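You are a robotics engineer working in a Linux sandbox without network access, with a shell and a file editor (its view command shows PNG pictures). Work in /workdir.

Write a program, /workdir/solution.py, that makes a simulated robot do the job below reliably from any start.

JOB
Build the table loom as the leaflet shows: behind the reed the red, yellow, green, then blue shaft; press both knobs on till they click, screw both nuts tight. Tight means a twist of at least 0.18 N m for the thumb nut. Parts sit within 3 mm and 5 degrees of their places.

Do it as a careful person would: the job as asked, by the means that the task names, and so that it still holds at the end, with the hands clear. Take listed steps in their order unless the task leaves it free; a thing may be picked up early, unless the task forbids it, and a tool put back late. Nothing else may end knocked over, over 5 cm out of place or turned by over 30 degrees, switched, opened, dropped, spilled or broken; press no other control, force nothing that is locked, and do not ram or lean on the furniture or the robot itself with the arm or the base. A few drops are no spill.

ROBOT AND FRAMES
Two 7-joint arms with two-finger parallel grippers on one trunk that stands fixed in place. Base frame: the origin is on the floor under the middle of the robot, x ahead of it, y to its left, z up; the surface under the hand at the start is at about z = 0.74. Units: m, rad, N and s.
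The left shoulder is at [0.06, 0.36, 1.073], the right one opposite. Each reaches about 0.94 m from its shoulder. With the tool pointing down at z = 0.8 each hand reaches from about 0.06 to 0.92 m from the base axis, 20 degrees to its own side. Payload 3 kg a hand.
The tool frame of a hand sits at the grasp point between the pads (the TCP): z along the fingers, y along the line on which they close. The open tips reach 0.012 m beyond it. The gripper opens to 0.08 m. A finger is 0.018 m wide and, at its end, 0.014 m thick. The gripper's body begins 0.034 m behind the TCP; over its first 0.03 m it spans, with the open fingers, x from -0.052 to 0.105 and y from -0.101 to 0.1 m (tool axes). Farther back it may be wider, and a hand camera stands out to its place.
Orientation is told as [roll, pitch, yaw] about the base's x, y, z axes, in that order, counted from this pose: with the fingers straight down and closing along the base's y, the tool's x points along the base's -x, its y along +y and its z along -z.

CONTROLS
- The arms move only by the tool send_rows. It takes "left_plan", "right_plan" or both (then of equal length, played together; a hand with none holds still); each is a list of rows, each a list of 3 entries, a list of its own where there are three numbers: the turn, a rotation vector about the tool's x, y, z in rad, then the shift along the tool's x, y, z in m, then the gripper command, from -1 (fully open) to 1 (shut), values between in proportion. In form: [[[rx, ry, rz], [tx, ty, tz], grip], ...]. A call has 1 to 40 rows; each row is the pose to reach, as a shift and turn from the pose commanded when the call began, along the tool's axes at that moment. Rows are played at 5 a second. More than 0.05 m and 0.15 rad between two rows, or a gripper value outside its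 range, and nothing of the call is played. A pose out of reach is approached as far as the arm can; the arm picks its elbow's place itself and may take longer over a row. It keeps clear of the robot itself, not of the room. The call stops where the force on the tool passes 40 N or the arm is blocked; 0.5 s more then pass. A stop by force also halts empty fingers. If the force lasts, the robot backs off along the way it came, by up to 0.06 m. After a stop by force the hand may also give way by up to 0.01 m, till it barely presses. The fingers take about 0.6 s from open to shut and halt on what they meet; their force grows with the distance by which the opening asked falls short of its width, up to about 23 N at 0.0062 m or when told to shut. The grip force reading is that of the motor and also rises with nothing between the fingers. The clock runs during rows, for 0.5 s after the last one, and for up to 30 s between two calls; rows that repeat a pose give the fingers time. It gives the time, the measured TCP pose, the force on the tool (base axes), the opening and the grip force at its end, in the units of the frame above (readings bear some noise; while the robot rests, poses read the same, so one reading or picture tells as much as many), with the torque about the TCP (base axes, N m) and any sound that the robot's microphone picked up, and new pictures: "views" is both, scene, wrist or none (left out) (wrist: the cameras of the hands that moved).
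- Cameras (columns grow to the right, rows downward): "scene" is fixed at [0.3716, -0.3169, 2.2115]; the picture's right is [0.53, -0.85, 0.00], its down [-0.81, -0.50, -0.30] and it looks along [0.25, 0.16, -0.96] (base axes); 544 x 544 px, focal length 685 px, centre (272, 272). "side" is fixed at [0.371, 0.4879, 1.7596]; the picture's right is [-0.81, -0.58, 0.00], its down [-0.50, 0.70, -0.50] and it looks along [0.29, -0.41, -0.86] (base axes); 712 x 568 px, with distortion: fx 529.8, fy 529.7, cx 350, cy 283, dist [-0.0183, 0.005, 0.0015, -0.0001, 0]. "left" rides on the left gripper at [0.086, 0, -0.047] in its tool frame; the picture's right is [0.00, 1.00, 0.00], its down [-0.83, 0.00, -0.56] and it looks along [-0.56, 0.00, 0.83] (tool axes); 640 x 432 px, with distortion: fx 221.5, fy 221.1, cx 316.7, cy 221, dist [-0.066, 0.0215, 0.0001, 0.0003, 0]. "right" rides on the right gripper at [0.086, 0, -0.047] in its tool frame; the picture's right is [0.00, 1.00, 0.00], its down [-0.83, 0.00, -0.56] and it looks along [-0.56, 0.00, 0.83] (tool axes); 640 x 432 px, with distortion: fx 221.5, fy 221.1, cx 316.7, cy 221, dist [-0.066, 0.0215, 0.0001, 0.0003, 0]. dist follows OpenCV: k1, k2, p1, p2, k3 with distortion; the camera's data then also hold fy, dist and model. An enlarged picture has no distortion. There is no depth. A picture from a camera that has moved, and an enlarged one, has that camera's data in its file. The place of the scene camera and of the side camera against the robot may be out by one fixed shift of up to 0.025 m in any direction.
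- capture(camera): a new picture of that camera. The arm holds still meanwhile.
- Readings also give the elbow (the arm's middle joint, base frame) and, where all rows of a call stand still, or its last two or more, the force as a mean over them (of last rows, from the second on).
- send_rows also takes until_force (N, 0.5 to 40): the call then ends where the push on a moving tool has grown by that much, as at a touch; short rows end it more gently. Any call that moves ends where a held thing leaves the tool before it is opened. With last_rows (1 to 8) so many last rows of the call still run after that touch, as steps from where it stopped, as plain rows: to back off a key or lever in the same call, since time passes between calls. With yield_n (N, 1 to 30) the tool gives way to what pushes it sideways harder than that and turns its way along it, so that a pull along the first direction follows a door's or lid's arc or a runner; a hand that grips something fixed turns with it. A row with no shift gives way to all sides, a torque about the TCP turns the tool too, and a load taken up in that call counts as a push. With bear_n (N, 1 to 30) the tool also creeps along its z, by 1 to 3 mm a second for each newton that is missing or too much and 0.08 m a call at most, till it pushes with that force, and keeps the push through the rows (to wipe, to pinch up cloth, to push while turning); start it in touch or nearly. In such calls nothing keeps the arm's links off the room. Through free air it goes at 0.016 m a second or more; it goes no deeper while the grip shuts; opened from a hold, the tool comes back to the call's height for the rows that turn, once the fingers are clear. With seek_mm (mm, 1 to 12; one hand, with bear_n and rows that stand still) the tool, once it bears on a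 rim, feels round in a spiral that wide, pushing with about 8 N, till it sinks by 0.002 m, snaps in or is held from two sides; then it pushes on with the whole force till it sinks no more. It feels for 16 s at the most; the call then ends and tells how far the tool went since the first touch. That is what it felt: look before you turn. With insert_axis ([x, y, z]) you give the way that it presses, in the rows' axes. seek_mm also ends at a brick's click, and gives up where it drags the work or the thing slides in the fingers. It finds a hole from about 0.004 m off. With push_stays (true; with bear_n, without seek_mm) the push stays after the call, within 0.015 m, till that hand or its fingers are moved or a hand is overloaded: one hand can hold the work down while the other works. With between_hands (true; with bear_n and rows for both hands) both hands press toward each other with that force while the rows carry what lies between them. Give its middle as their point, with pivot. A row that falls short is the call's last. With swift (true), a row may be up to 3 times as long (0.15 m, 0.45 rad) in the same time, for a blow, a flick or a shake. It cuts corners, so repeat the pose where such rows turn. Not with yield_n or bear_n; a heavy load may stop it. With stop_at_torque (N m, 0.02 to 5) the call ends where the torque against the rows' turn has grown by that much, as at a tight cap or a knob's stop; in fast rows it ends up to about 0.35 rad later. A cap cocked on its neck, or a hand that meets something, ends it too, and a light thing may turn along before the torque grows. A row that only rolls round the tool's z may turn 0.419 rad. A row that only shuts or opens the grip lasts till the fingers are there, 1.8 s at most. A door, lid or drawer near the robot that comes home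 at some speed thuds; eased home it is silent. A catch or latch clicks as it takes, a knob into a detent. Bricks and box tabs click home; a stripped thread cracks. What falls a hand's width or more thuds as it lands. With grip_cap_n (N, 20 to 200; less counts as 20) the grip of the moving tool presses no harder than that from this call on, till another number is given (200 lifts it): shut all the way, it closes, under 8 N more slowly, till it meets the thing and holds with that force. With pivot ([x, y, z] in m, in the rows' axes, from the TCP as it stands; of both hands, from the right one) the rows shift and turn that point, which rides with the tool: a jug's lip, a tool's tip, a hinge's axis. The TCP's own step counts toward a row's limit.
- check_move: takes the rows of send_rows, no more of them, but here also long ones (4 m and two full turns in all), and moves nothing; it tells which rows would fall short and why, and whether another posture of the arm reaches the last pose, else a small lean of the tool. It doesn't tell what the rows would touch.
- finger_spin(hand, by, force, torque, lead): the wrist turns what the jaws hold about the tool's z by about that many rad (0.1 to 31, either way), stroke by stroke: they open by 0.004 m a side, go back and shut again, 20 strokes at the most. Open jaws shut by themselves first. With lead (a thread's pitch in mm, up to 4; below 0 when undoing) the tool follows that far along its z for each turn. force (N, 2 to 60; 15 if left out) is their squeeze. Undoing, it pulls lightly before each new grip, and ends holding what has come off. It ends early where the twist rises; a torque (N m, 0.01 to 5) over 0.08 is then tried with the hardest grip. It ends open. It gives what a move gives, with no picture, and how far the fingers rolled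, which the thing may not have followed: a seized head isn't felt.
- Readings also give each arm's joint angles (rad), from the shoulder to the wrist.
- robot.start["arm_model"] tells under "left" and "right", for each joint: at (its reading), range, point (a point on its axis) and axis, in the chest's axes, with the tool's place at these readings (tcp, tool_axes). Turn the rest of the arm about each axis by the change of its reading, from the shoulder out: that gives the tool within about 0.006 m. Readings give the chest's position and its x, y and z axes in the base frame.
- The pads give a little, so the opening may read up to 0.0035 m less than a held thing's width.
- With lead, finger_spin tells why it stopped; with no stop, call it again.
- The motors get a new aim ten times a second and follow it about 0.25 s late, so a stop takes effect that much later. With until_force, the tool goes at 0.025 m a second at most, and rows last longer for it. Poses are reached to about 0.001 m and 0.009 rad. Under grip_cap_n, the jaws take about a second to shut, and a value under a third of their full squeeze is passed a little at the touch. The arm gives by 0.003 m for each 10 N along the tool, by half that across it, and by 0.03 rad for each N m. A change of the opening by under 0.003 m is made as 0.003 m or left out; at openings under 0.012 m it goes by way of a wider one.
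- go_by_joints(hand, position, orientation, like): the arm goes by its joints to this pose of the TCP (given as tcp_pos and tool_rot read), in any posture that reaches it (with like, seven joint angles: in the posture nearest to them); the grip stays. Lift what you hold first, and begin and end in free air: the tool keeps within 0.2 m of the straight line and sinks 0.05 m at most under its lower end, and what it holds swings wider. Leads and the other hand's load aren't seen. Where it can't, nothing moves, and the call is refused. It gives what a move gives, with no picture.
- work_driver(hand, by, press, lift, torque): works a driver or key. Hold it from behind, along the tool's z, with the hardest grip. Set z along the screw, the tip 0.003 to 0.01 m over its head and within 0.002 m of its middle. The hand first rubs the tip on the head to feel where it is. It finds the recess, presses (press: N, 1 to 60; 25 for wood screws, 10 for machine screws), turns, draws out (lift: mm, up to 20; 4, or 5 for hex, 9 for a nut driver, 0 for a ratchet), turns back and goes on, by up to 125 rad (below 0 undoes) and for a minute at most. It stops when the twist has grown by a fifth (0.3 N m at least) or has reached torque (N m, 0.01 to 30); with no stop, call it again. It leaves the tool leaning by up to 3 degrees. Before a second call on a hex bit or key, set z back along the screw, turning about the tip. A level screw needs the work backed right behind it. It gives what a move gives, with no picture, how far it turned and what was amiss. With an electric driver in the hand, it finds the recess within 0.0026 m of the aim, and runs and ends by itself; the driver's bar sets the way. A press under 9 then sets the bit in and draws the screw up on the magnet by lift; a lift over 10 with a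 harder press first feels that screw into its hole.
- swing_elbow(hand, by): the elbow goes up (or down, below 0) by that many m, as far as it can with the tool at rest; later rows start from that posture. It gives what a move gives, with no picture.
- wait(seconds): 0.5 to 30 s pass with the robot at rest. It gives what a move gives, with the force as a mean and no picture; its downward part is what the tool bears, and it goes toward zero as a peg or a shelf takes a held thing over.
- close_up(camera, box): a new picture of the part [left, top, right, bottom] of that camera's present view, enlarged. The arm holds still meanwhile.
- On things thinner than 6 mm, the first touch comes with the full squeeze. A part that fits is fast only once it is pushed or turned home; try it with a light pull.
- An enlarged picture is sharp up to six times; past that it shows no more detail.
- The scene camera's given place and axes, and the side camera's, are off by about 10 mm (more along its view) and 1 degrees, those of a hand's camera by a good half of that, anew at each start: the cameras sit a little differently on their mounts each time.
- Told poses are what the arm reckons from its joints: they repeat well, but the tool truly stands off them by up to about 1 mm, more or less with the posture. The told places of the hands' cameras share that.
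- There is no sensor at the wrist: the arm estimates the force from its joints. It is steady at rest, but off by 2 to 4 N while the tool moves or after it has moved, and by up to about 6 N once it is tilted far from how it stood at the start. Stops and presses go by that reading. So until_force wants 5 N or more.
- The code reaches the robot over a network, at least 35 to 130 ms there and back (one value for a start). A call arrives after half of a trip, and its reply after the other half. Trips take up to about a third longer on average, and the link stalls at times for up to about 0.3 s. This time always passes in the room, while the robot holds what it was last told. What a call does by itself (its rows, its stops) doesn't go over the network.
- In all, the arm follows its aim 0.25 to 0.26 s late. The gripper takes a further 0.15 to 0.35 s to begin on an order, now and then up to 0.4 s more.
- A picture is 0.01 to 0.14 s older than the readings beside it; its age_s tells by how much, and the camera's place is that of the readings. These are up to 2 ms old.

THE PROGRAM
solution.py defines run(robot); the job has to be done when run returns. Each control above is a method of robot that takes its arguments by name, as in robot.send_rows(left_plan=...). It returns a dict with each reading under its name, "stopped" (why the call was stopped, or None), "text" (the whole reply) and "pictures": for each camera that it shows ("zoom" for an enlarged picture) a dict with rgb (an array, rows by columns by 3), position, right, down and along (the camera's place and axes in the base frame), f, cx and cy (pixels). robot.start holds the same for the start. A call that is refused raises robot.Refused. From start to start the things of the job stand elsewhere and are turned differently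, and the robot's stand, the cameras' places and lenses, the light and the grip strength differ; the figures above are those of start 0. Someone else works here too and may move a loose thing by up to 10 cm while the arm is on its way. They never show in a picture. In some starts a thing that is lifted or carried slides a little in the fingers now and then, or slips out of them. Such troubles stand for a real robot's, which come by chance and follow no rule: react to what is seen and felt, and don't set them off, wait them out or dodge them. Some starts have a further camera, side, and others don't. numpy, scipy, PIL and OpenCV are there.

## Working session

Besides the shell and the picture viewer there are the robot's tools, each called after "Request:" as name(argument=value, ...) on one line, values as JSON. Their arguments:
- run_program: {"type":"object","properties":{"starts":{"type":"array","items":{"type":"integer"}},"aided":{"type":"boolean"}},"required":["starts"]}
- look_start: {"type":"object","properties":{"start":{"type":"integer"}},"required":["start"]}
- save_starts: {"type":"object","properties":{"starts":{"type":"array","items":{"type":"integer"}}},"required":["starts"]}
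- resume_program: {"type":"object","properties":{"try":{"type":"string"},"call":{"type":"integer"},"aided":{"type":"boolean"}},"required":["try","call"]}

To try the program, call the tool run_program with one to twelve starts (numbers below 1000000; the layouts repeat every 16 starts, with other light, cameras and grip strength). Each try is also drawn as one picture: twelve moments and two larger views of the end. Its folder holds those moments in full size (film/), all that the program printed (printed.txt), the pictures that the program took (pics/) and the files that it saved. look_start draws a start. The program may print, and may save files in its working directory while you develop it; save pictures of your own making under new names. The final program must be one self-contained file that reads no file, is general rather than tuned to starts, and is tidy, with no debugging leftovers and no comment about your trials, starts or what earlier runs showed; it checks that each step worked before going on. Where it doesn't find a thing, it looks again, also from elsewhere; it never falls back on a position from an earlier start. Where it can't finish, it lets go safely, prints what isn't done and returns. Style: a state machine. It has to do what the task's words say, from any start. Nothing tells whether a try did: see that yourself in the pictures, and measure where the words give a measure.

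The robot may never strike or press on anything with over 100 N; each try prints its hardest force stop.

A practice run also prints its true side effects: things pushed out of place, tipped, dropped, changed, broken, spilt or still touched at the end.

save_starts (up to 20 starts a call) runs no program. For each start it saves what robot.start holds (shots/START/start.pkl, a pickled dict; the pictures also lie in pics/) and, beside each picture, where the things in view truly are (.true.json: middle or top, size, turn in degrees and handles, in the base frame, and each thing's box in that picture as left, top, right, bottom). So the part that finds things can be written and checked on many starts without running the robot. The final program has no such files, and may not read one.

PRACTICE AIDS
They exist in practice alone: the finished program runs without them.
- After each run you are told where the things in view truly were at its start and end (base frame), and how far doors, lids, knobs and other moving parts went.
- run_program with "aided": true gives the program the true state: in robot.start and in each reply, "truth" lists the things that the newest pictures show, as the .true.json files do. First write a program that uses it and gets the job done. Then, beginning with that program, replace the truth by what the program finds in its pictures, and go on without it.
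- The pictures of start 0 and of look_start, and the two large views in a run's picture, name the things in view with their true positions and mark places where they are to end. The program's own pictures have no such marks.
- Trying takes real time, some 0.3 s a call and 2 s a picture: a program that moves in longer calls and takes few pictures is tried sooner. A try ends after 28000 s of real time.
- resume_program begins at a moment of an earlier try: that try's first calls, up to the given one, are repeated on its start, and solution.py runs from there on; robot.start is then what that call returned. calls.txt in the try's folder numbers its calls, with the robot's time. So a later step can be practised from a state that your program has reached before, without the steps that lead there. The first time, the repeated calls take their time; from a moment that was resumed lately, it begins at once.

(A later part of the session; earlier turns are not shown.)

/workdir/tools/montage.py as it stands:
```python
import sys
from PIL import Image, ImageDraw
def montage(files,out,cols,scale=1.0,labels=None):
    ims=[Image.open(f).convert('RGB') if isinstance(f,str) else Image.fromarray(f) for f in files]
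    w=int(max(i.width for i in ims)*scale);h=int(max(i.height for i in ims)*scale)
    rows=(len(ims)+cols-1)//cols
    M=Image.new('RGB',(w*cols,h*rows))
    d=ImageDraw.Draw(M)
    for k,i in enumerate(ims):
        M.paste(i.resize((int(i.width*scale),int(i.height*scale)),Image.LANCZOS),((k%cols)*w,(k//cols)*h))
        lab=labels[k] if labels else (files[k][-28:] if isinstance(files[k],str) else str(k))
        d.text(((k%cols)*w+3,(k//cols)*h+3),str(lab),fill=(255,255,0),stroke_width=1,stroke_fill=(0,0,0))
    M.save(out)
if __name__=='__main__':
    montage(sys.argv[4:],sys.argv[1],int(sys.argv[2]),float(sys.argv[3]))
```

View /workdir/runs/051_start1020/film.png

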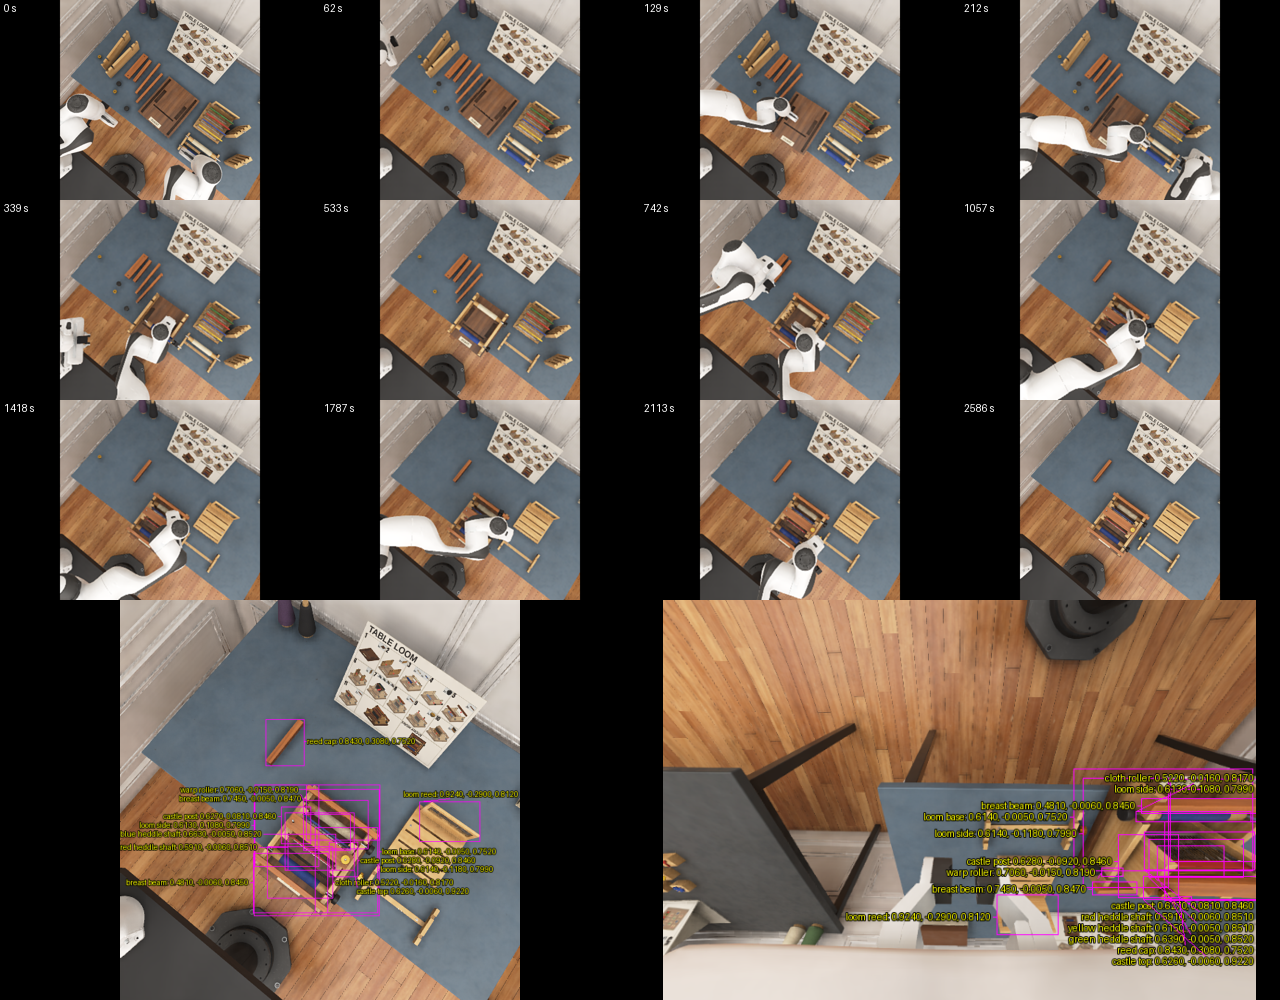

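```bash
cd /workdir && sed -n 800,945p runs/051_start1020/calls.txt | awk '{printf "%s:%s:%s  ",$1,$2,$4}'; echo; ls runs/051_start1020/pics | grep -v json | awk -F_ '$1>=330' | tr '\n' ' ' | head -c 3000; cat runs/051_start1020/printed.txt | head -5; for r in 1018 1019 1021 1022; do grep spin runs/051_start$r/calls.txt | awk '{printf "%s:%s ",$1,$2}'; echo; done; sed -n '/def spin/,/^$/p' src/40_arm.py; sed -n '/def examine/,/^$/p;/def feel/,/^$/p' src/70_hands.py; grep -n '"nut"' src/*.py
```

```text
800:977.3:close_up  801:978.3:send_rows  802:978.4:close_up  803:978.4:close_up  804:979.8:send_rows  805:979.8:close_up  806:981.4:send_rows  807:982.8:send_rows  808:982.8:close_up  809:983.8:send_rows  810:985.0:send_rows  811:985.0:close_up  812:986.0:send_rows  813:986.1:close_up  814:986.1:close_up  815:987.4:send_rows  816:987.5:close_up  817:989.1:send_rows  818:990.0:send_rows  819:990.8:send_rows  820:991.5:send_rows  821:992.8:send_rows  822:992.9:close_up  823:1014.3:finger_spin  824:1015.4:send_rows  825:1016.4:send_rows  826:1056.5:finger_spin  827:1057.5:send_rows  828:1115.5:finger_spin  829:1116.5:send_rows  830:1166.7:finger_spin  831:1167.7:send_rows  832:1217.6:finger_spin  833:1218.6:send_rows  834:1268.7:finger_spin  835:1269.7:send_rows  836:1319.7:finger_spin  837:1320.7:send_rows  838:1368.8:finger_spin  839:1369.7:send_rows  840:1418.2:finger_spin  841:1419.1:send_rows  842:1420.3:send_rows  843:1422.0:send_rows  844:1422.1:close_up  845:1426.3:send_rows  846:1429.0:go_by_joints  847:1432.4:send_rows  848:1432.4:close_up  849:1432.5:close_up  850:1437.5:send_rows  851:1439.2:send_rows  852:1439.3:close_up  853:1439.3:close_up  854:1441.0:send_rows  855:1442.7:send_rows  856:1442.8:close_up  857:1444.4:send_rows  858:1449.4:send_rows  859:1451.1:send_rows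  860:1451.2:close_up  861:1451.2:close_up  862:1456.2:send_rows  863:1458.0:send_rows  864:1458.0:close_up  865:1458.1:close_up  866:1459.7:send_rows  867:1461.5:send_rows  868:1461.5:close_up  869:1463.2:send_rows  870:1468.2:send_rows  871:1469.9:send_rows  872:1469.9:close_up  873:1470.0:close_up  874:1475.0:send_rows  875:1476.7:send_rows  876:1476.8:close_up  877:1476.9:close_up  878:1482.5:send_rows  879:1484.3:send_rows  880:1486.3:go_by_joints  881:1489.9:send_rows  882:1490.0:close_up  883:1494.3:send_rows  884:1494.4:close_up  885:1498.8:send_rows  886:1498.8:close_up  887:1515.4:send_rows  888:1518.3:send_rows  889:1518.4:close_up  890:1522.8:send_rows  891:1522.8:close_up  892:1527.2:send_rows  893:1527.3:close_up  894:1543.9:send_rows  895:1545.9:send_rows  896:1547.5:go_by_joints  897:1551.1:send_rows  898:1552.0:send_rows  899:1552.1:close_up  900:1553.5:send_rows  901:1555.4:send_rows  902:1556.8:send_rows  903:1558.3:send_rows  904:1564.8:send_rows  905:1565.8:send_rows  906:1565.8:close_up  907:1566.8:send_rows  908:1566.9:close_up  909:1567.0:close_up  910:1568.4:send_rows  911:1568.4:close_up  912:1570.1:send_rows  913:1570.8:send_rows  914:1572.0:send_rows  915:1572.0:close_up  916:1573.1:send_rows  917:1574.0:send_rows  918:1575.2:send_rows  919:1575.2:close_up  920:1576.2:send_rows  921:1576.3:close_up  922:1576.3:close_up  923:1577.8:send_rows  924:1577.8:close_up  925:1579.5:send_rows  926:1580.8:send_rows  927:1580.9:close_up  928:1581.9:send_rows  929:1581.9:close_up  930:1583.0:send_rows  931:1583.7:send_rows  932:1584.8:send_rows  933:1584.9:close_up  934:1634.9:finger_spin  935:1635.8:send_rows  936:1686.8:finger_spin  937:1687.8:send_rows  938:1738.3:finger_spin  939:1739.2:send_rows  940:1763.7:finger_spin  941:1764.7:send_rows  942:1774.1:finger_spin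  943:1775.1:send_rows  944:1787.5:finger_spin  945:1788.4:send_rows  
1009_zoom.png 1011_zoom.png 1013_zoom.png 1019_zoom.png 1022_zoom.png 1024_zoom.png 1027_zoom.png 1029_zoom.png 1033_zoom.png 1035_zoom.png 1038_zoom.png 1043_zoom.png 1045_zoom.png 1047_zoom.png 1053_zoom.png 1055_zoom.png 1057_zoom.png 1060_zoom.png 1062_zoom.png 1066_zoom.png 1068_zoom.png 1071_zoom.png 1075_zoom.png 1077_zoom.png 1079_zoom.png 1084_zoom.png 1086_zoom.png 1089_zoom.png 1092_zoom.png 1094_zoom.png 1100_zoom.png 1102_zoom.png 1105_zoom.png 1109_zoom.png 1112_zoom.png 1114_zoom.png 1117_zoom.png 1119_zoom.png 1121_zoom.png 1127_zoom.png 1129_zoom.png 1131_zoom.png 1134_zoom.png 1136_zoom.png 1138_zoom.png 1144_zoom.png 1146_zoom.png 1148_zoom.png 1151_zoom.png 1153_zoom.png 1155_zoom.png 1161_zoom.png 1163_zoom.png 1165_zoom.png 1168_zoom.png 1170_zoom.png 1172_zoom.png 1177_zoom.png 1179_zoom.png 1181_zoom.png 1187_zoom.png 1189_zoom.png 1191_zoom.png 1196_zoom.png 1198_zoom.png 1200_zoom.png 1203_zoom.png 1205_zoom.png 1207_zoom.png 1214_zoom.png 1216_zoom.png 1218_zoom.png 1221_zoom.png 1223_zoom.png 1225_zoom.png 1230_zoom.png 1232_zoom.png 1234_zoom.png 1237_zoom.png 1239_zoom.png 1241_zoom.png 330_zoom.png 334_zoom.png 335_zoom.png 360_zoom.png 366_zoom.png 375_zoom.png 383_zoom.png 384_zoom.png 388_zoom.png 389_zoom.png 409_zoom.png 410_zoom.png 411_zoom.png 419_zoom.png 420_zoom.png 422_zoom.png 423_zoom.png 424_zoom.png 427_zoom.png 428_zoom.png 429_zoom.png 431_zoom.png 432_zoom.png 435_zoom.png 436_zoom.png 438_zoom.png 439_zoom.png 442_zoom.png 443_zoom.png 444_zoom.png 445_zoom.png 448_zoom.png 449_zoom.png 450_zoom.png 459_zoom.png 460_zoom.png 462_zoom.png 463_zoom.png 464_zoom.png 466_zoom.png 467_zoom.png 468_zoom.png 470_zoom.png 471_zoom.png 477_zoom.png 478_zoom.png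 481_zoom.png 482_zoom.png 484_zoom.png 485_zoom.png 486_zoom.png 488_zoom.png 489_zoom.png 490_zoom.png 492_zoom.png 493_zoom.png 496_zoom.png 497_zoom.png 499_zoom.png 500_zoom.png 503_zoom.png 504_zoom.png 505_zoom.png 506_zoom.png 511_zoom.png 512_zoom.png 513_zoom.png 523_zoom.png 524_zoom.png 526_zoom.png 527_zoom.png 528_zoom.png 530_zoom.png 531_zoom.png 532_zoom.png 534_zoom.png 535_zoom.png 542_zoom.png 543_zoom.png 545_zoom.png 546_zoom.png 549_zoom.png 550_zoom.png 551_zoom.png 552_zoom.png 556_zoom.png 557_zoom.png 558_zoom.png 567_zoom.png 568_zoom.png 570_zoom.png 571_zoom.png 572_zoom.png 574_zoom.png 575_zoom.png 576_zoom.png 578_zoom.png 579_zoom.png 584_zoom.png 585_zoom.png 589_zoom.png 590_zoom.png 592_zoom.png 593_zoom.png 594_zoom.png 596_zoom.png 597_zoom.png 598_zoom.png 600_zoom.png 601_zoom.png 606_zoom.png 607_zoom.png 609_zoom.png 610_zoom.png 619_zoom.png 620_zoom.png 622_zoom.png 623_zoom.png 626_zoom.png 627_zoom.png 628_zoom.png 629_zoom.png 632_zoom.png 633_zoom.png 634_zoom.png 642_zoom.png 643_zoom.png 644_zoom.png 646_zoom.png 647_zoom.png 648_zoom.png 650_zoom.png 651_zoom.png 652_zoom.png 654_zoom.png 655_zoom.png 656_zoom.png 664_zoom.png 665_zoom.png 667_zoom.png 668_zoom.png 671_zoom.png 672_zoom.png 673_zooSetback: the right nut does not sit in its place
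Setback: the right nut does not sit in its place
Setback: the right nut does not sit in its place
Setback: no hand can bring the nut to its place
Setback: no nut is in sight
782:1084.4 784:1136.2 786:1188.1 788:1201.6 790:1211.2 792:1224.2 828:1301.8 830:1353.2 832:1412.4 834:1428.6 836:1459.3 
852:1115.9 854:1168.0 856:1220.4 858:1233.0 860:1245.5 862:1258.2 884:1334.0 886:1386.0 888:1444.8 890:1454.5 892:1467.3 
781:1070.8 783:1122.6 785:1174.4 787:1187.8 789:1197.7 791:1210.5 814:1289.5 816:1341.1 818:1399.9 820:1409.6 822:1439.8 824:1503.1 826:1512.7 828:1525.2 
726:966.8 728:1018.6 730:1079.3 732:1088.9 734:1102.1 768:1200.1 770:1253.0 772:1304.5 774:1330.8 776:1349.5 778:1362.7 
    def spin(self, angle, pitch, torque):
        """Turns what lies between the fingers. Returns how far they rolled and whether the twist stopped them."""
        reply = self.read(self.robot.finger_spin(hand=self.name, by=angle, lead=pitch / MM, torque=torque))
        self.aim, self.opening = self.pose, self.width
        return reply["fingers rolled"], "twist" in (reply["stopped"] or "")

    def feel(self, arm, hanging=False):
        """Measures how the load sits between the fingers. Returns how well it is seen.

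    def examine(self, views, part):
        """Measures a fitted part. Returns its pose, if it is seen, and whether that is in its place."""
        bench, best = self.bench, (None, SURE)
        goal = bench.actual(part.seat, part.place)
        for play in (0.001, 0.003, 0.008):
            spread = np.array([play, 0.001, play, 0.012, 0.02, 0.006])
            if part.kind.round:
                spread = np.array([0.001, 0.001, play, 0.003, 0.003, 0])
            fit = settle(views, part.shape, goal, spread, bench.solids(part))
            best = fit if fit[1] > best[1] + 0.1 else best
        pose = best[0]
        note("examine", part.seat.name, best[1], None if pose is None else inverse(goal) @ pose, views, [(part.shape, goal if pose is None else pose)])
        if pose is None:
            return None, False
        middle = part.shape.middle
        off = apply(inverse(goal) @ pose, middle) - middle
        return pose, np.abs(off[1:]).max() < 0.003 and apart(goal, pose)[1] < 3 * DEG

src/25_parts.py:35:    "nut": Shape(rods=[rod(2, (0, 6.6), 13.6), rod(2, (6.6, 14.5), 24.5), rod(2, (14.5, 16), 23.3)],
src/35_find.py:60:    "nut": Kind("nut", "brass", (25.4, 25.4, 16), count=2),
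src/50_bench.py:32:        [Seat(end + " nut", "nut", (91 * s, 14, 192), 12, (end + " post",), drop=6) for end, s in ends],
src/60_plan.py:58:    "nut": Grasp(25, (14.5, 16.5), (0,), both_ways(15, 30, 45), spins=12),
src/60_plan.py:152:    if seat and part.name == "nut" and grip[2, 2] > -0.999:
src/65_fallen.py:33:    "nut": aslant(25, 16),
src/70_hands.py:256:        sliding, tipping, turning = part.kind.round or watched, part.name != "nut", not part.kind.round
src/90_machine.py:265:        return "screw" if move.part.name == "nut" else "release"
```

```bash
cd /workdir && cd runs/051_start1020/pics && ls | grep png | awk -F_ '$1>=855 && $1<=1000' | tr '\n' ' '; cd /workdir; sed -n 245,290p src/70_hands.py; sed -n 25,47p src/25_parts.py | grep -A3 'nut\|post'; cat runs/051_start1020/pics/$(ls runs/051_start1020/pics | grep json | sed -n 300p) | head -c 600
```

```text
857_zoom.png 860_zoom.png 862_zoom.png 863_zoom.png 865_zoom.png 871_zoom.png 898_zoom.png 902_zoom.png 903_zoom.png 906_zoom.png 907_zoom.png 910_zoom.png 914_zoom.png 915_zoom.png 918_zoom.png 919_zoom.png 922_zoom.png 926_zoom.png 927_zoom.png 930_zoom.png 931_zoom.png 936_zoom.png 939_zoom.png 941_zoom.png 944_zoom.png 946_zoom.png 948_zoom.png 954_zoom.png 961_zoom.png 963_zoom.png 964_zoom.png 966_zoom.png 970_zoom.png 975_zoom.png 977_zoom.png 978_zoom.png 980_zoom.png 983_zoom.png 985_zoom.png 989_zoom.png         """
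        part, pivot, merit = arm.load, inverse(arm.held)[:3, 3], -1
        views = [arm.look(outskirts(part.shape, arm.pose @ arm.held))]
        part.pose = pose = arm.pose @ arm.held
        watched, swinging = self.watch(arm.other, part), hanging and part.grasp.thin
        if swinging:
            near = np.sign((inverse(arm.held) @ arm.lens)[0, 3]) * part.shape.bounds[1, 0]
            views.append(arm.look(apply(pose, end_of(part.shape, near)[::2])))
        views += watched
        for view in views:
            view.load = []
        sliding, tipping, turning = part.kind.round or watched, part.name != "nut", not part.kind.round
        spreads = [(play if sliding else 0.0005, 0.0003, play, 0.002, 10 * play * tipping, 0.003 * turning)
                   for play in (0.0005, 0.003, 0.009)]
        if swinging:
            spreads.insert(1, (0.001, 0.0003, 0.003, 0.06, 0.01, 0.003))
        if lying(part) and not part.kind.round:
            spreads = [(0.002, 0.001, 0.001, play, 0.01, play) for play in (0.01, 0.05)]
        for spread in spreads:
            fit = settle(views, part.shape, pose, np.array(spread), self.bench.solids(part), pivot)
            if fit[1] > merit + 0.05:
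                pose, merit = fit
            if merit > 0.9:
                break
        note("held", merit, inverse(part.pose) @ pose, views, [(part.shape, pose)])
        if merit > SURE:
            part.pose, arm.held = pose, inverse(arm.pose) @ pose
        return merit

    def gauge(self, views, seat):
        """Measures where the base and the hosts of a seat stand."""
        bench, base = self.bench, self.bench.base
        loads = [arm.load for arm in self.arms]
        spread = np.array([0.004, 0.004, 0.001, 0.003, 0.003, 0.02])
        pose, merit = settle(views, bench.whole(), base.pose, spread, bench.solids(*bench.frame(), *loads))
        note("base", merit, inverse(base.pose) @ pose)
        if merit < SURE:
            self.lost = base
            raise Setback("the loom is not where it was")
        bench.move_base(pose)
        for host in bench.hosts(seat):
            spread = np.array([0.0025 if host.kind.form == "roller" else 0.0005, 0.0005, 0.0003, 0.012, 0.002, 0.004])
            pose, seen = settle(views, host.shape, base.pose @ host.place, spread, bench.solids(host, *loads))
            note("host", seen, inverse(base.pose @ host.place) @ pose)
            host.pose = pose if seen > SURE else host.pose

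    "post": Shape(
        [block(106, 22, (0, 166))],
        [block(about(x, 7), (3.5, 11), (52, 166)) for x in (-36, -12, 12, 36)],
        [rod(2, (166, 194), 6, (0, -4, 0))]),
--
    "nut": Shape(rods=[rod(2, (0, 6.6), 13.6), rod(2, (6.6, 14.5), 24.5), rod(2, (14.5, 16), 23.3)],
                 holes=[rod(2, (0, 16), 6.45)]),
}
# The fixed stand under a part as it is delivered, and the coloured piece of a part.
{"position": [0.4656, 0.4239, 0.9966], "right": [0.9058, 0.4235, -0.0007], "down": [0.2168, -0.4623, 0.8598], "along": [0.3638, -0.779, -0.5107], "f": 483.9, "cx": 340.7, "cy": 173.2, "age_s": 0.045}
```

```bash
cd /workdir && P=runs/051_start1020/pics; ls $P | grep png | awk -F_ '$1>=800 && $1<=857' | tr '\n' ' '; python tools/montage.py tmp/n1.png 4 0.6 $P/{851,853,854,857,860,862,863,865,871,898,902,903,906,907,910,914}_zoom.png 2>&1 | tail -1
```

```text
801_zoom.png 802_zoom.png 803_zoom.png 811_zoom.png 812_zoom.png 814_zoom.png 815_zoom.png 816_zoom.png 818_zoom.png 819_zoom.png 820_zoom.png 822_zoom.png 823_zoom.png 827_zoom.png 828_zoom.png 830_zoom.png 831_zoom.png 834_zoom.png 835_zoom.png 836_zoom.png 837_zoom.png 840_zoom.png 849_zoom.png 851_zoom.png 852_zoom.png 854_zoom.png 857_zoom.png FileNotFoundError: [Errno 2] No such file or directory: 'runs/051_start1020/pics/853_zoom.png'
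```

View /workdir/tmp/n1.png

```text
The path /workdir/tmp/n1.png does not exist. Please provide a valid path.
```

```bash
cd /workdir && P=runs/051_start1020/pics; python tools/montage.py tmp/n1.png 4 0.6 $P/{849,851,852,854,857,860,862,863,865,871,898,902,903,906,907,910}_zoom.png 2>&1 | tail -1
```

```text
(no output)
```

View /workdir/tmp/n1.png

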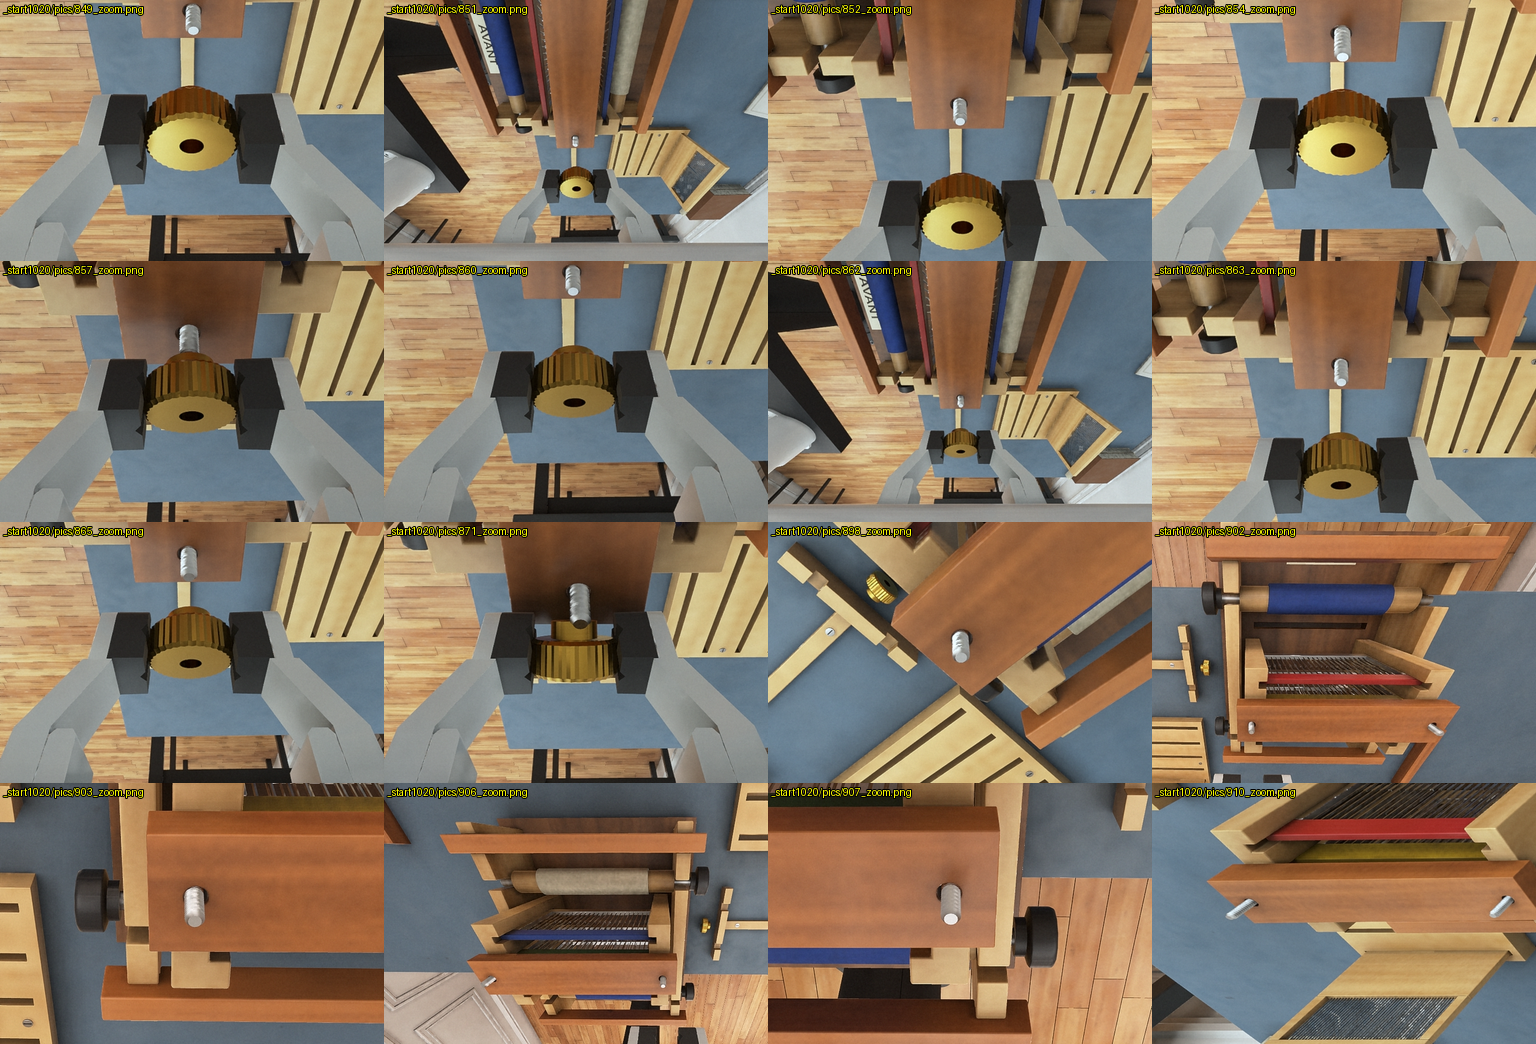

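```bash
cd /workdir; stat -c '%n %y %z %w' runs/051_start1018 runs/051_start1022 runs/051_start1020/pics runs/051_start1022/film.png; P=runs/051_start1020/pics; python tools/montage.py tmp/n1.png 4 0.6 $P/{840,849,854,857,954,961,966,970,975,980,985,989}_zoom.png; for n in 854 857 865 871 966 970 975 980 985 989; do cat $P/${n}_zoom.json; echo; done; sed -n '/^def settle(/,/^$/p' src/*.py; sed -n '/def centre/,/^$/p;/def close_in/,/^$/p' src/40_arm.py; sed -n '/def actual/,/^$/p' src/50_bench.py; sed -n '/^def resting_place/,/^$/p' src/60_plan.py; sed -n 238,246p src/70_hands.py
```

```text
runs/051_start1018 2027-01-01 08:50:00.598800431 +0000 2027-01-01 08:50:00.598800431 +0000 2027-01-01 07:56:06.126700425 +0000
runs/051_start1022 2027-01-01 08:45:32.706792148 +0000 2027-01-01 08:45:32.706792148 +0000 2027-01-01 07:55:52.898700016 +0000
runs/051_start1020/pics 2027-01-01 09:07:23.958975903 +0000 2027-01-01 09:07:23.958975903 +0000 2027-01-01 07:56:07.338700462 +0000
runs/051_start1022/film.png 1970-01-01 00:00:00.000000000 +0000 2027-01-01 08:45:32.334792136 +0000 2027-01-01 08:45:32.334792136 +0000
{"position": [0.6253, -0.0098, 1.0258], "right": [1.0, 0.0015, 0.0037], "down": [-0.0008, -0.827, 0.5622], "along": [0.0039, -0.5622, -0.827], "f": 575.6, "cx": 309.1, "cy": 1.5, "age_s": 0.029}
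{"position": [0.626, -0.0112, 1.0039], "right": [1.0, 0.0004, 0.007], "down": [-0.0036, -0.8249, 0.5652], "along": [0.006, -0.5652, -0.825], "f": 575.6, "cx": 309.1, "cy": 1.7, "age_s": 0.028}
{"position": [0.6256, -0.0174, 1.0183], "right": [0.9999, 0.0001, 0.0091], "down": [-0.005, -0.8316, 0.5554], "along": [0.0076, -0.5554, -0.8316], "f": 516.5, "cx": 308.8, "cy": 5.5, "age_s": 0.029}
{"position": [0.6237, -0.0199, 0.9934], "right": [1.0, 0.0059, 0.0048], "down": [0.0021, -0.8296, 0.5583], "along": [0.0073, -0.5583, -0.8296], "f": 516.6, "cx": 308.9, "cy": 5.7, "age_s": 0.034}
{"position": [0.6266, -0.0087, 1.0246], "right": [0.9999, -0.008, 0.01], "down": [-0.0122, -0.8223, 0.569], "along": [0.0036, -0.5691, -0.8223], "f": 575.8, "cx": 308.9, "cy": 2.0, "age_s": 0.027}
{"position": [0.6249, -0.0107, 1.0043], "right": [1.0, 0.0003, 0.0081], "down": [-0.0043, -0.8247, 0.5656], "along": [0.0067, -0.5656, -0.8246], "f": 576.0, "cx": 308.9, "cy": 1.9, "age_s": 0.027}
{"position": [0.6255, -0.0078, 1.0399], "right": [1.0, 0.0006, -0.0004], "down": [0.0007, -0.8225, 0.5687], "along": [0.0, -0.5687, -0.8225], "f": 581.3, "cx": 308.5, "cy": -4.7, "age_s": 0.023}
{"position": [0.6256, -0.0068, 1.0248], "right": [1.0, 0.0007, 0.007], "down": [-0.0033, -0.8256, 0.5644], "along": [0.0062, -0.5644, -0.8255], "f": 581.4, "cx": 309.1, "cy": -5.1, "age_s": 0.025}
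{"position": [0.6255, -0.0081, 1.009], "right": [1.0, -0.0, 0.0036], "down": [-0.0021, -0.82, 0.5724], "along": [0.003, -0.5724, -0.82], "f": 581.4, "cx": 309.3, "cy": -5.5, "age_s": 0.039}
{"position": [0.6261, -0.0082, 0.9983], "right": [1.0, 0.0002, 0.0046], "down": [-0.0026, -0.8195, 0.5731], "along": [0.0039, -0.5731, -0.8195], "f": 581.7, "cx": 309.4, "cy": -5.7, "age_s": 0.045}
def settle(views, shape, pose, spread, others=(), pivot=(0, 0, 0)):
    """Fits a solid that may have shifted and turned about pivot by as much as spread tells, axis by axis.

    def centre(self, point, goal):
        """Shifts the tool until a point that rides with it lies on the z axis of goal, as nearly as the arm steps."""
        for _ in range(4):
            off = apply(inverse(goal) @ self.pose, point)[:2]
            if np.abs(off).max() < 0.0005:
                return
            self.play([shift(*goal[:3, :2] @ (-off * (np.abs(off) > 0.0003))) @ self.aim])

    def close_in(self, goal, force=10):
        """Goes the last way to a pose slowly. Returns why it stopped short, or None."""
        return self.play(self.between(self.aim, goal, step=0.005) + [goal], until_force=force)

    def actual(self, seat, place):
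        """Where a place in the base's frame is to be found, as the hosts of its seat stand."""
        moved = [inverse(self.base.pose) @ host.pose @ inverse(host.place) for host in self.hosts(seat)]
        if len(moved) == 2:
            mouth = apply(place, seat.depth * UP)
            touch = np.array([(host.place[0, 3], *mouth[1:]) for host in self.hosts(seat)])
            off = np.array([apply(change, point) for change, point in zip(moved, touch)]) - touch
            yaw = (off[1, 1] - off[0, 1]) / (touch[1, 0] - touch[0, 0])
            moved = [shift(*mouth + off.mean(0)) @ turn(z=yaw) @ shift(*-mouth)]
        return self.base.pose @ (moved or [np.eye(4)])[0] @ place

def resting_place(arm, bench, origin):
    """Where a hand can set its load down: on the table, or where it came from unless that is a narrow slot."""
    part = arm.load
    for goal in itertools.chain([] if part.grasp.thin else [origin], spots_to_park(bench, bench, part)):
        putting = best_putting(arm, bench, part, goal, inverse(arm.held))[1]
        if putting is not None:
            return putting
    return origin

        return [view] * (merit > SURE)

    def feel(self, arm, hanging=False):
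        """Measures how the load sits between the fingers. Returns how well it is seen.

        A thin plate that hangs free may also lean towards one finger. How far a long part has slid along its
        length shows only to a watching hand.
        """
        part, pivot, merit = arm.load, inverse(arm.held)[:3, 3], -1
```

View /workdir/tmp/n1.png

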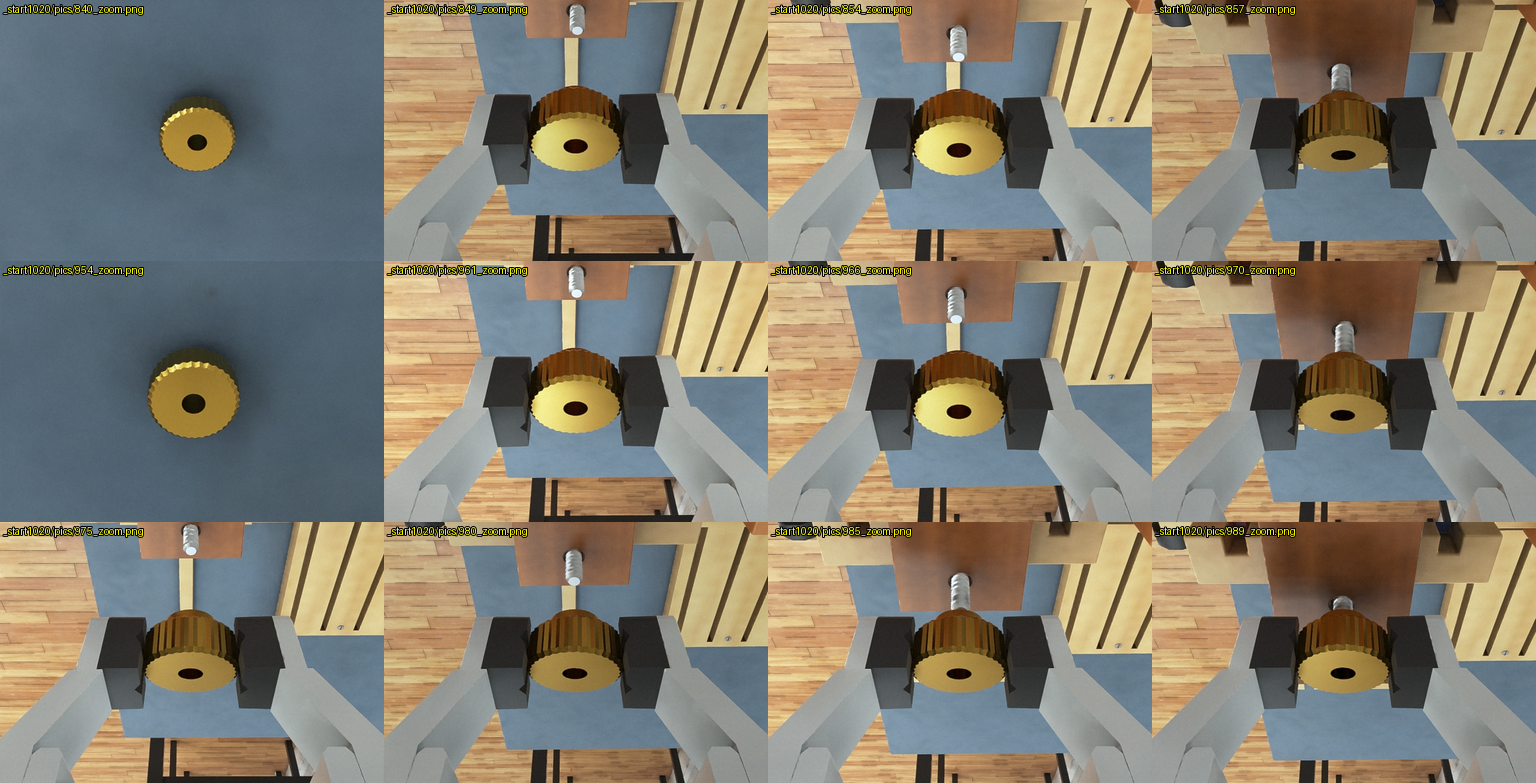

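```bash
cd /workdir && sed -n '/^def vantages/,/^def /p' src/60_plan.py; sed -n '/^class View/,/def project/p' src/30_view.py | head -50; sed -n '/^def settle(/,/^def /p' src/30_view.py; sed -n '/def look(/,/^$/p' src/40_arm.py; grep -n "lens\|mount" src/40_arm.py src/70_hands.py | head -30; cat tools/off.py; sed -n 5,20p src/50_bench.py; grep -h -A12 "nut" runs/050_start1015/log.txt | grep -i "held\|sink\|host\|goal\|over" | tail -24 | cut -c1-200
```

```text
def vantages(arm, room, mouth):
    """Poses of the tool on one level: over the mouth of a seat, then where the camera sees past the load."""
    part, spots = arm.load, [(0, 0)]
    if not part.kind.round:
        eye = (inverse(arm.held) @ arm.lens)[:3, 3]
        along = np.sign(eye[0]) * (min(part.shape.bounds[1, 0], 0.115) + 0.02 - abs(eye[0]))
        half, top = part.shape.bounds[1, 1:]
        aside = np.clip(half * (eye[2] + 0.035) / (eye[2] - top) + 0.015, 0.045, 0.075)
        spots += [(along, side * aside) for side in (-1, 1)]
    hand = hand_boxes(arm.width)
    for level in np.arange(0.035, 0.2, 0.015):
        tools = [arm.drawn_in(mouth @ shift(*spot, level) @ inverse(arm.held)) for spot in spots]
        way = arm.through(tools[0], tools[1:] + tools[:1], step=0.015)
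        if all(min(room.gap(hand, tool), room.gap(part.shape.filled, tool @ arm.held)) > 0.012 for tool in way):
            break
    return tools


def lookout(arm, bench, part, goal, tools):
class View:
    """An enlarged, undistorted picture with the pose of its camera."""

    def __init__(self, picture, mount=None):
        self.rgb = np.asarray(picture["rgb"], np.float32)
        self.tone = cv2.GaussianBlur(np.sqrt(self.rgb + 8), (0, 0), 0.7)
        self.focal = float(picture["f"])
        self.centre = np.array([picture["cx"], picture["cy"]], float) - 0.5
        self.size = np.array(self.rgb.shape[1::-1])
        axes = np.array([picture["right"], picture["down"], picture["along"]], float).T
        self.told = shift(*picture["position"])
        self.told[:3, :3] = Rotation.from_matrix(axes).as_matrix()
        self.pose = self.told if mount is None else self.told @ mount
        self.own, self.load = [], []
        self.white = np.zeros(3)

    def pixel(self, seen):
        """Where points, given in the camera's frame, fall in the picture."""
        return seen[..., :2] / np.maximum(seen[..., 2:], 1e-3) * self.focal + self.centre

    def project(self, points):
def settle(views, shape, pose, spread, others=(), pivot=(0, 0, 0)):
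    """Fits a solid that may have shifted and turned about pivot by as much as spread tells, axis by axis.

    Returns its pose and how well its edges agree.
    """
    there, back = pose @ shift(*pivot), inverse(shift(*pivot))
    seen_from = [inverse(view.pose) @ there for view in views]

    def place(numbers, k):
        return seen_from[k] @ twist(numbers) @ back

    extent = np.abs(shape.corners - pivot).max(0)
    spans = spread * np.r_[1, 1, 1, np.maximum(np.roll(extent, 1), np.roll(extent, 2))]
    steps = np.where((spans >= np.sort(spans)[-3]) & (spans > 0.0012), np.minimum(np.ceil(spans / 0.0007), 8), 0)
    ranges = [np.arange(-count, count + 1) * most / max(count, 1) for count, most in zip(steps, spread)]
    numbers = scan([Sight(view, shape, pose, 1.8 * spans.max(), others) for view in views], place, ranges)
    sights = [Sight(view, shape, there @ twist(numbers) @ back, 0.004, others) for view in views]
    numbers, _ = solve(sights, place, spread, numbers, np.minimum(NARROWING, max(spread[:3])))
    return there @ twist(numbers) @ back, agreed_share(sights, place, numbers)


def standing(shape, play):
    def look(self, points, most=5.0):
        """An enlarged picture that holds the points as far as the camera sees them."""
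        focal, centre, bend = self.optics
        seen = apply(inverse(self.pose @ self.lens @ self.mount), np.asarray(points))
        rays = np.clip(seen[:, :2] / np.maximum(seen[:, 2:], 0.01), -1.6, 1.6)
        square = np.sum(rays ** 2, 1, keepdims=True)
        pixels = rays * (1 + bend[0] * square + bend[1] * square ** 2) * focal + centre
        low, high = np.clip([pixels.min(0) - 8, pixels.max(0) + 8], 0, self.frame)
        half = self.frame / 2 * np.clip(np.max((high - low) / self.frame), 1 / most, 1)
        middle = np.clip((low + high) / 2, half, self.frame - half)
        reply = self.robot.close_up(camera=self.name, box=np.r_[middle - half, middle + half].tolist())
        view = View(reply["pictures"]["zoom"], self.mount)
        self.pose, view.white = view.told @ inverse(self.lens), self.white
        view.own = [(Solid(finger_boxes(self.width) + HAND_BODY[:1]), self.pose)] + self.other.bulk(self.other.pose)
        view.load = [(arm.load.shape, arm.pose @ arm.held) for arm in (self, self.other) if arm.load]
        return view

src/40_arm.py:47:        self.lens = inverse(self.pose) @ View(picture).told
src/40_arm.py:48:        self.mount, self.white = np.eye(4), np.zeros(3)
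src/40_arm.py:192:        seen = apply(inverse(self.pose @ self.lens @ self.mount), np.asarray(points))
src/40_arm.py:200:        view = View(reply["pictures"]["zoom"], self.mount)
src/40_arm.py:201:        self.pose, view.white = view.told @ inverse(self.lens), self.white
src/70_hands.py:155:            mount, pose, merit = max(fits, key=lambda fit: fit[2])
src/70_hands.py:156:            note("calibrate", str([round(fit[2], 2) for fit in fits]), mount, pose)
src/70_hands.py:158:                arm.mount = mount
src/70_hands.py:251:            near = np.sign((inverse(arm.held) @ arm.lens)[0, 3]) * part.shape.bounds[1, 0]
"""from off import *: the program's names plus wrap helpers, offline"""
import sys;sys.path.insert(0,'/workdir/tools')
from dv import source,montage,survey,truth,SETS
CONF=dict(blob=None,stop=None,state=None)
exec(source()+open('/workdir/dev/wrap.py').read())
import glob
def ck(run,n): return loads(open(glob.glob(f'/workdir/runs/{run}*/ck_{n:03d}_*')[0],'rb').read(),None)[0]
import builtins
print=builtins.print

class Seat:
    """A place in the loom, in mm in the base's frame, for a kind of part.

    depth is the way from the first possible touch to the place; hosts name the seats that carry it.
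    """

    def __init__(self, name, kind, at, depth, hosts=(), yaw=0, pitch=0, drop=0):
        self.name, self.kind, self.hosts = name, kind, hosts
        self.pose = upright(*np.array(at) * MM, yaw * DEG) @ turn(y=pitch * DEG)
        self.depth, self.drop = depth * MM, drop * MM
        self.part = None


def leaflet():
    """The steps of the leaflet in their order; the seats within one step may be filled in any order."""
   held 0.93 [-0.2 -0.  -0.7  0.1 -0.   0. ]
   host 0.83 [-0.2 -0.2 -0.4 -0.  -1.1 -1.8]
   goal [ 0.2 -0.4 -0.4  1.1 -0.  -1.8]
   held 0.93 [ 0.1 -0.  -0.2 -0.  -0.   0. ]
   held 0.94 [ 0.  -0.1 -1.2 -0.  -0.   0. ]
   host 0.89 [ 0.1  0.1 -0.4  2.1  0.2 -1.6]
   goal [-0.4  0.  -0.4 -0.9 -1.9 -1.6]
   held 0.93 [ 0. -0.  0.  0.  0. -0.]
```

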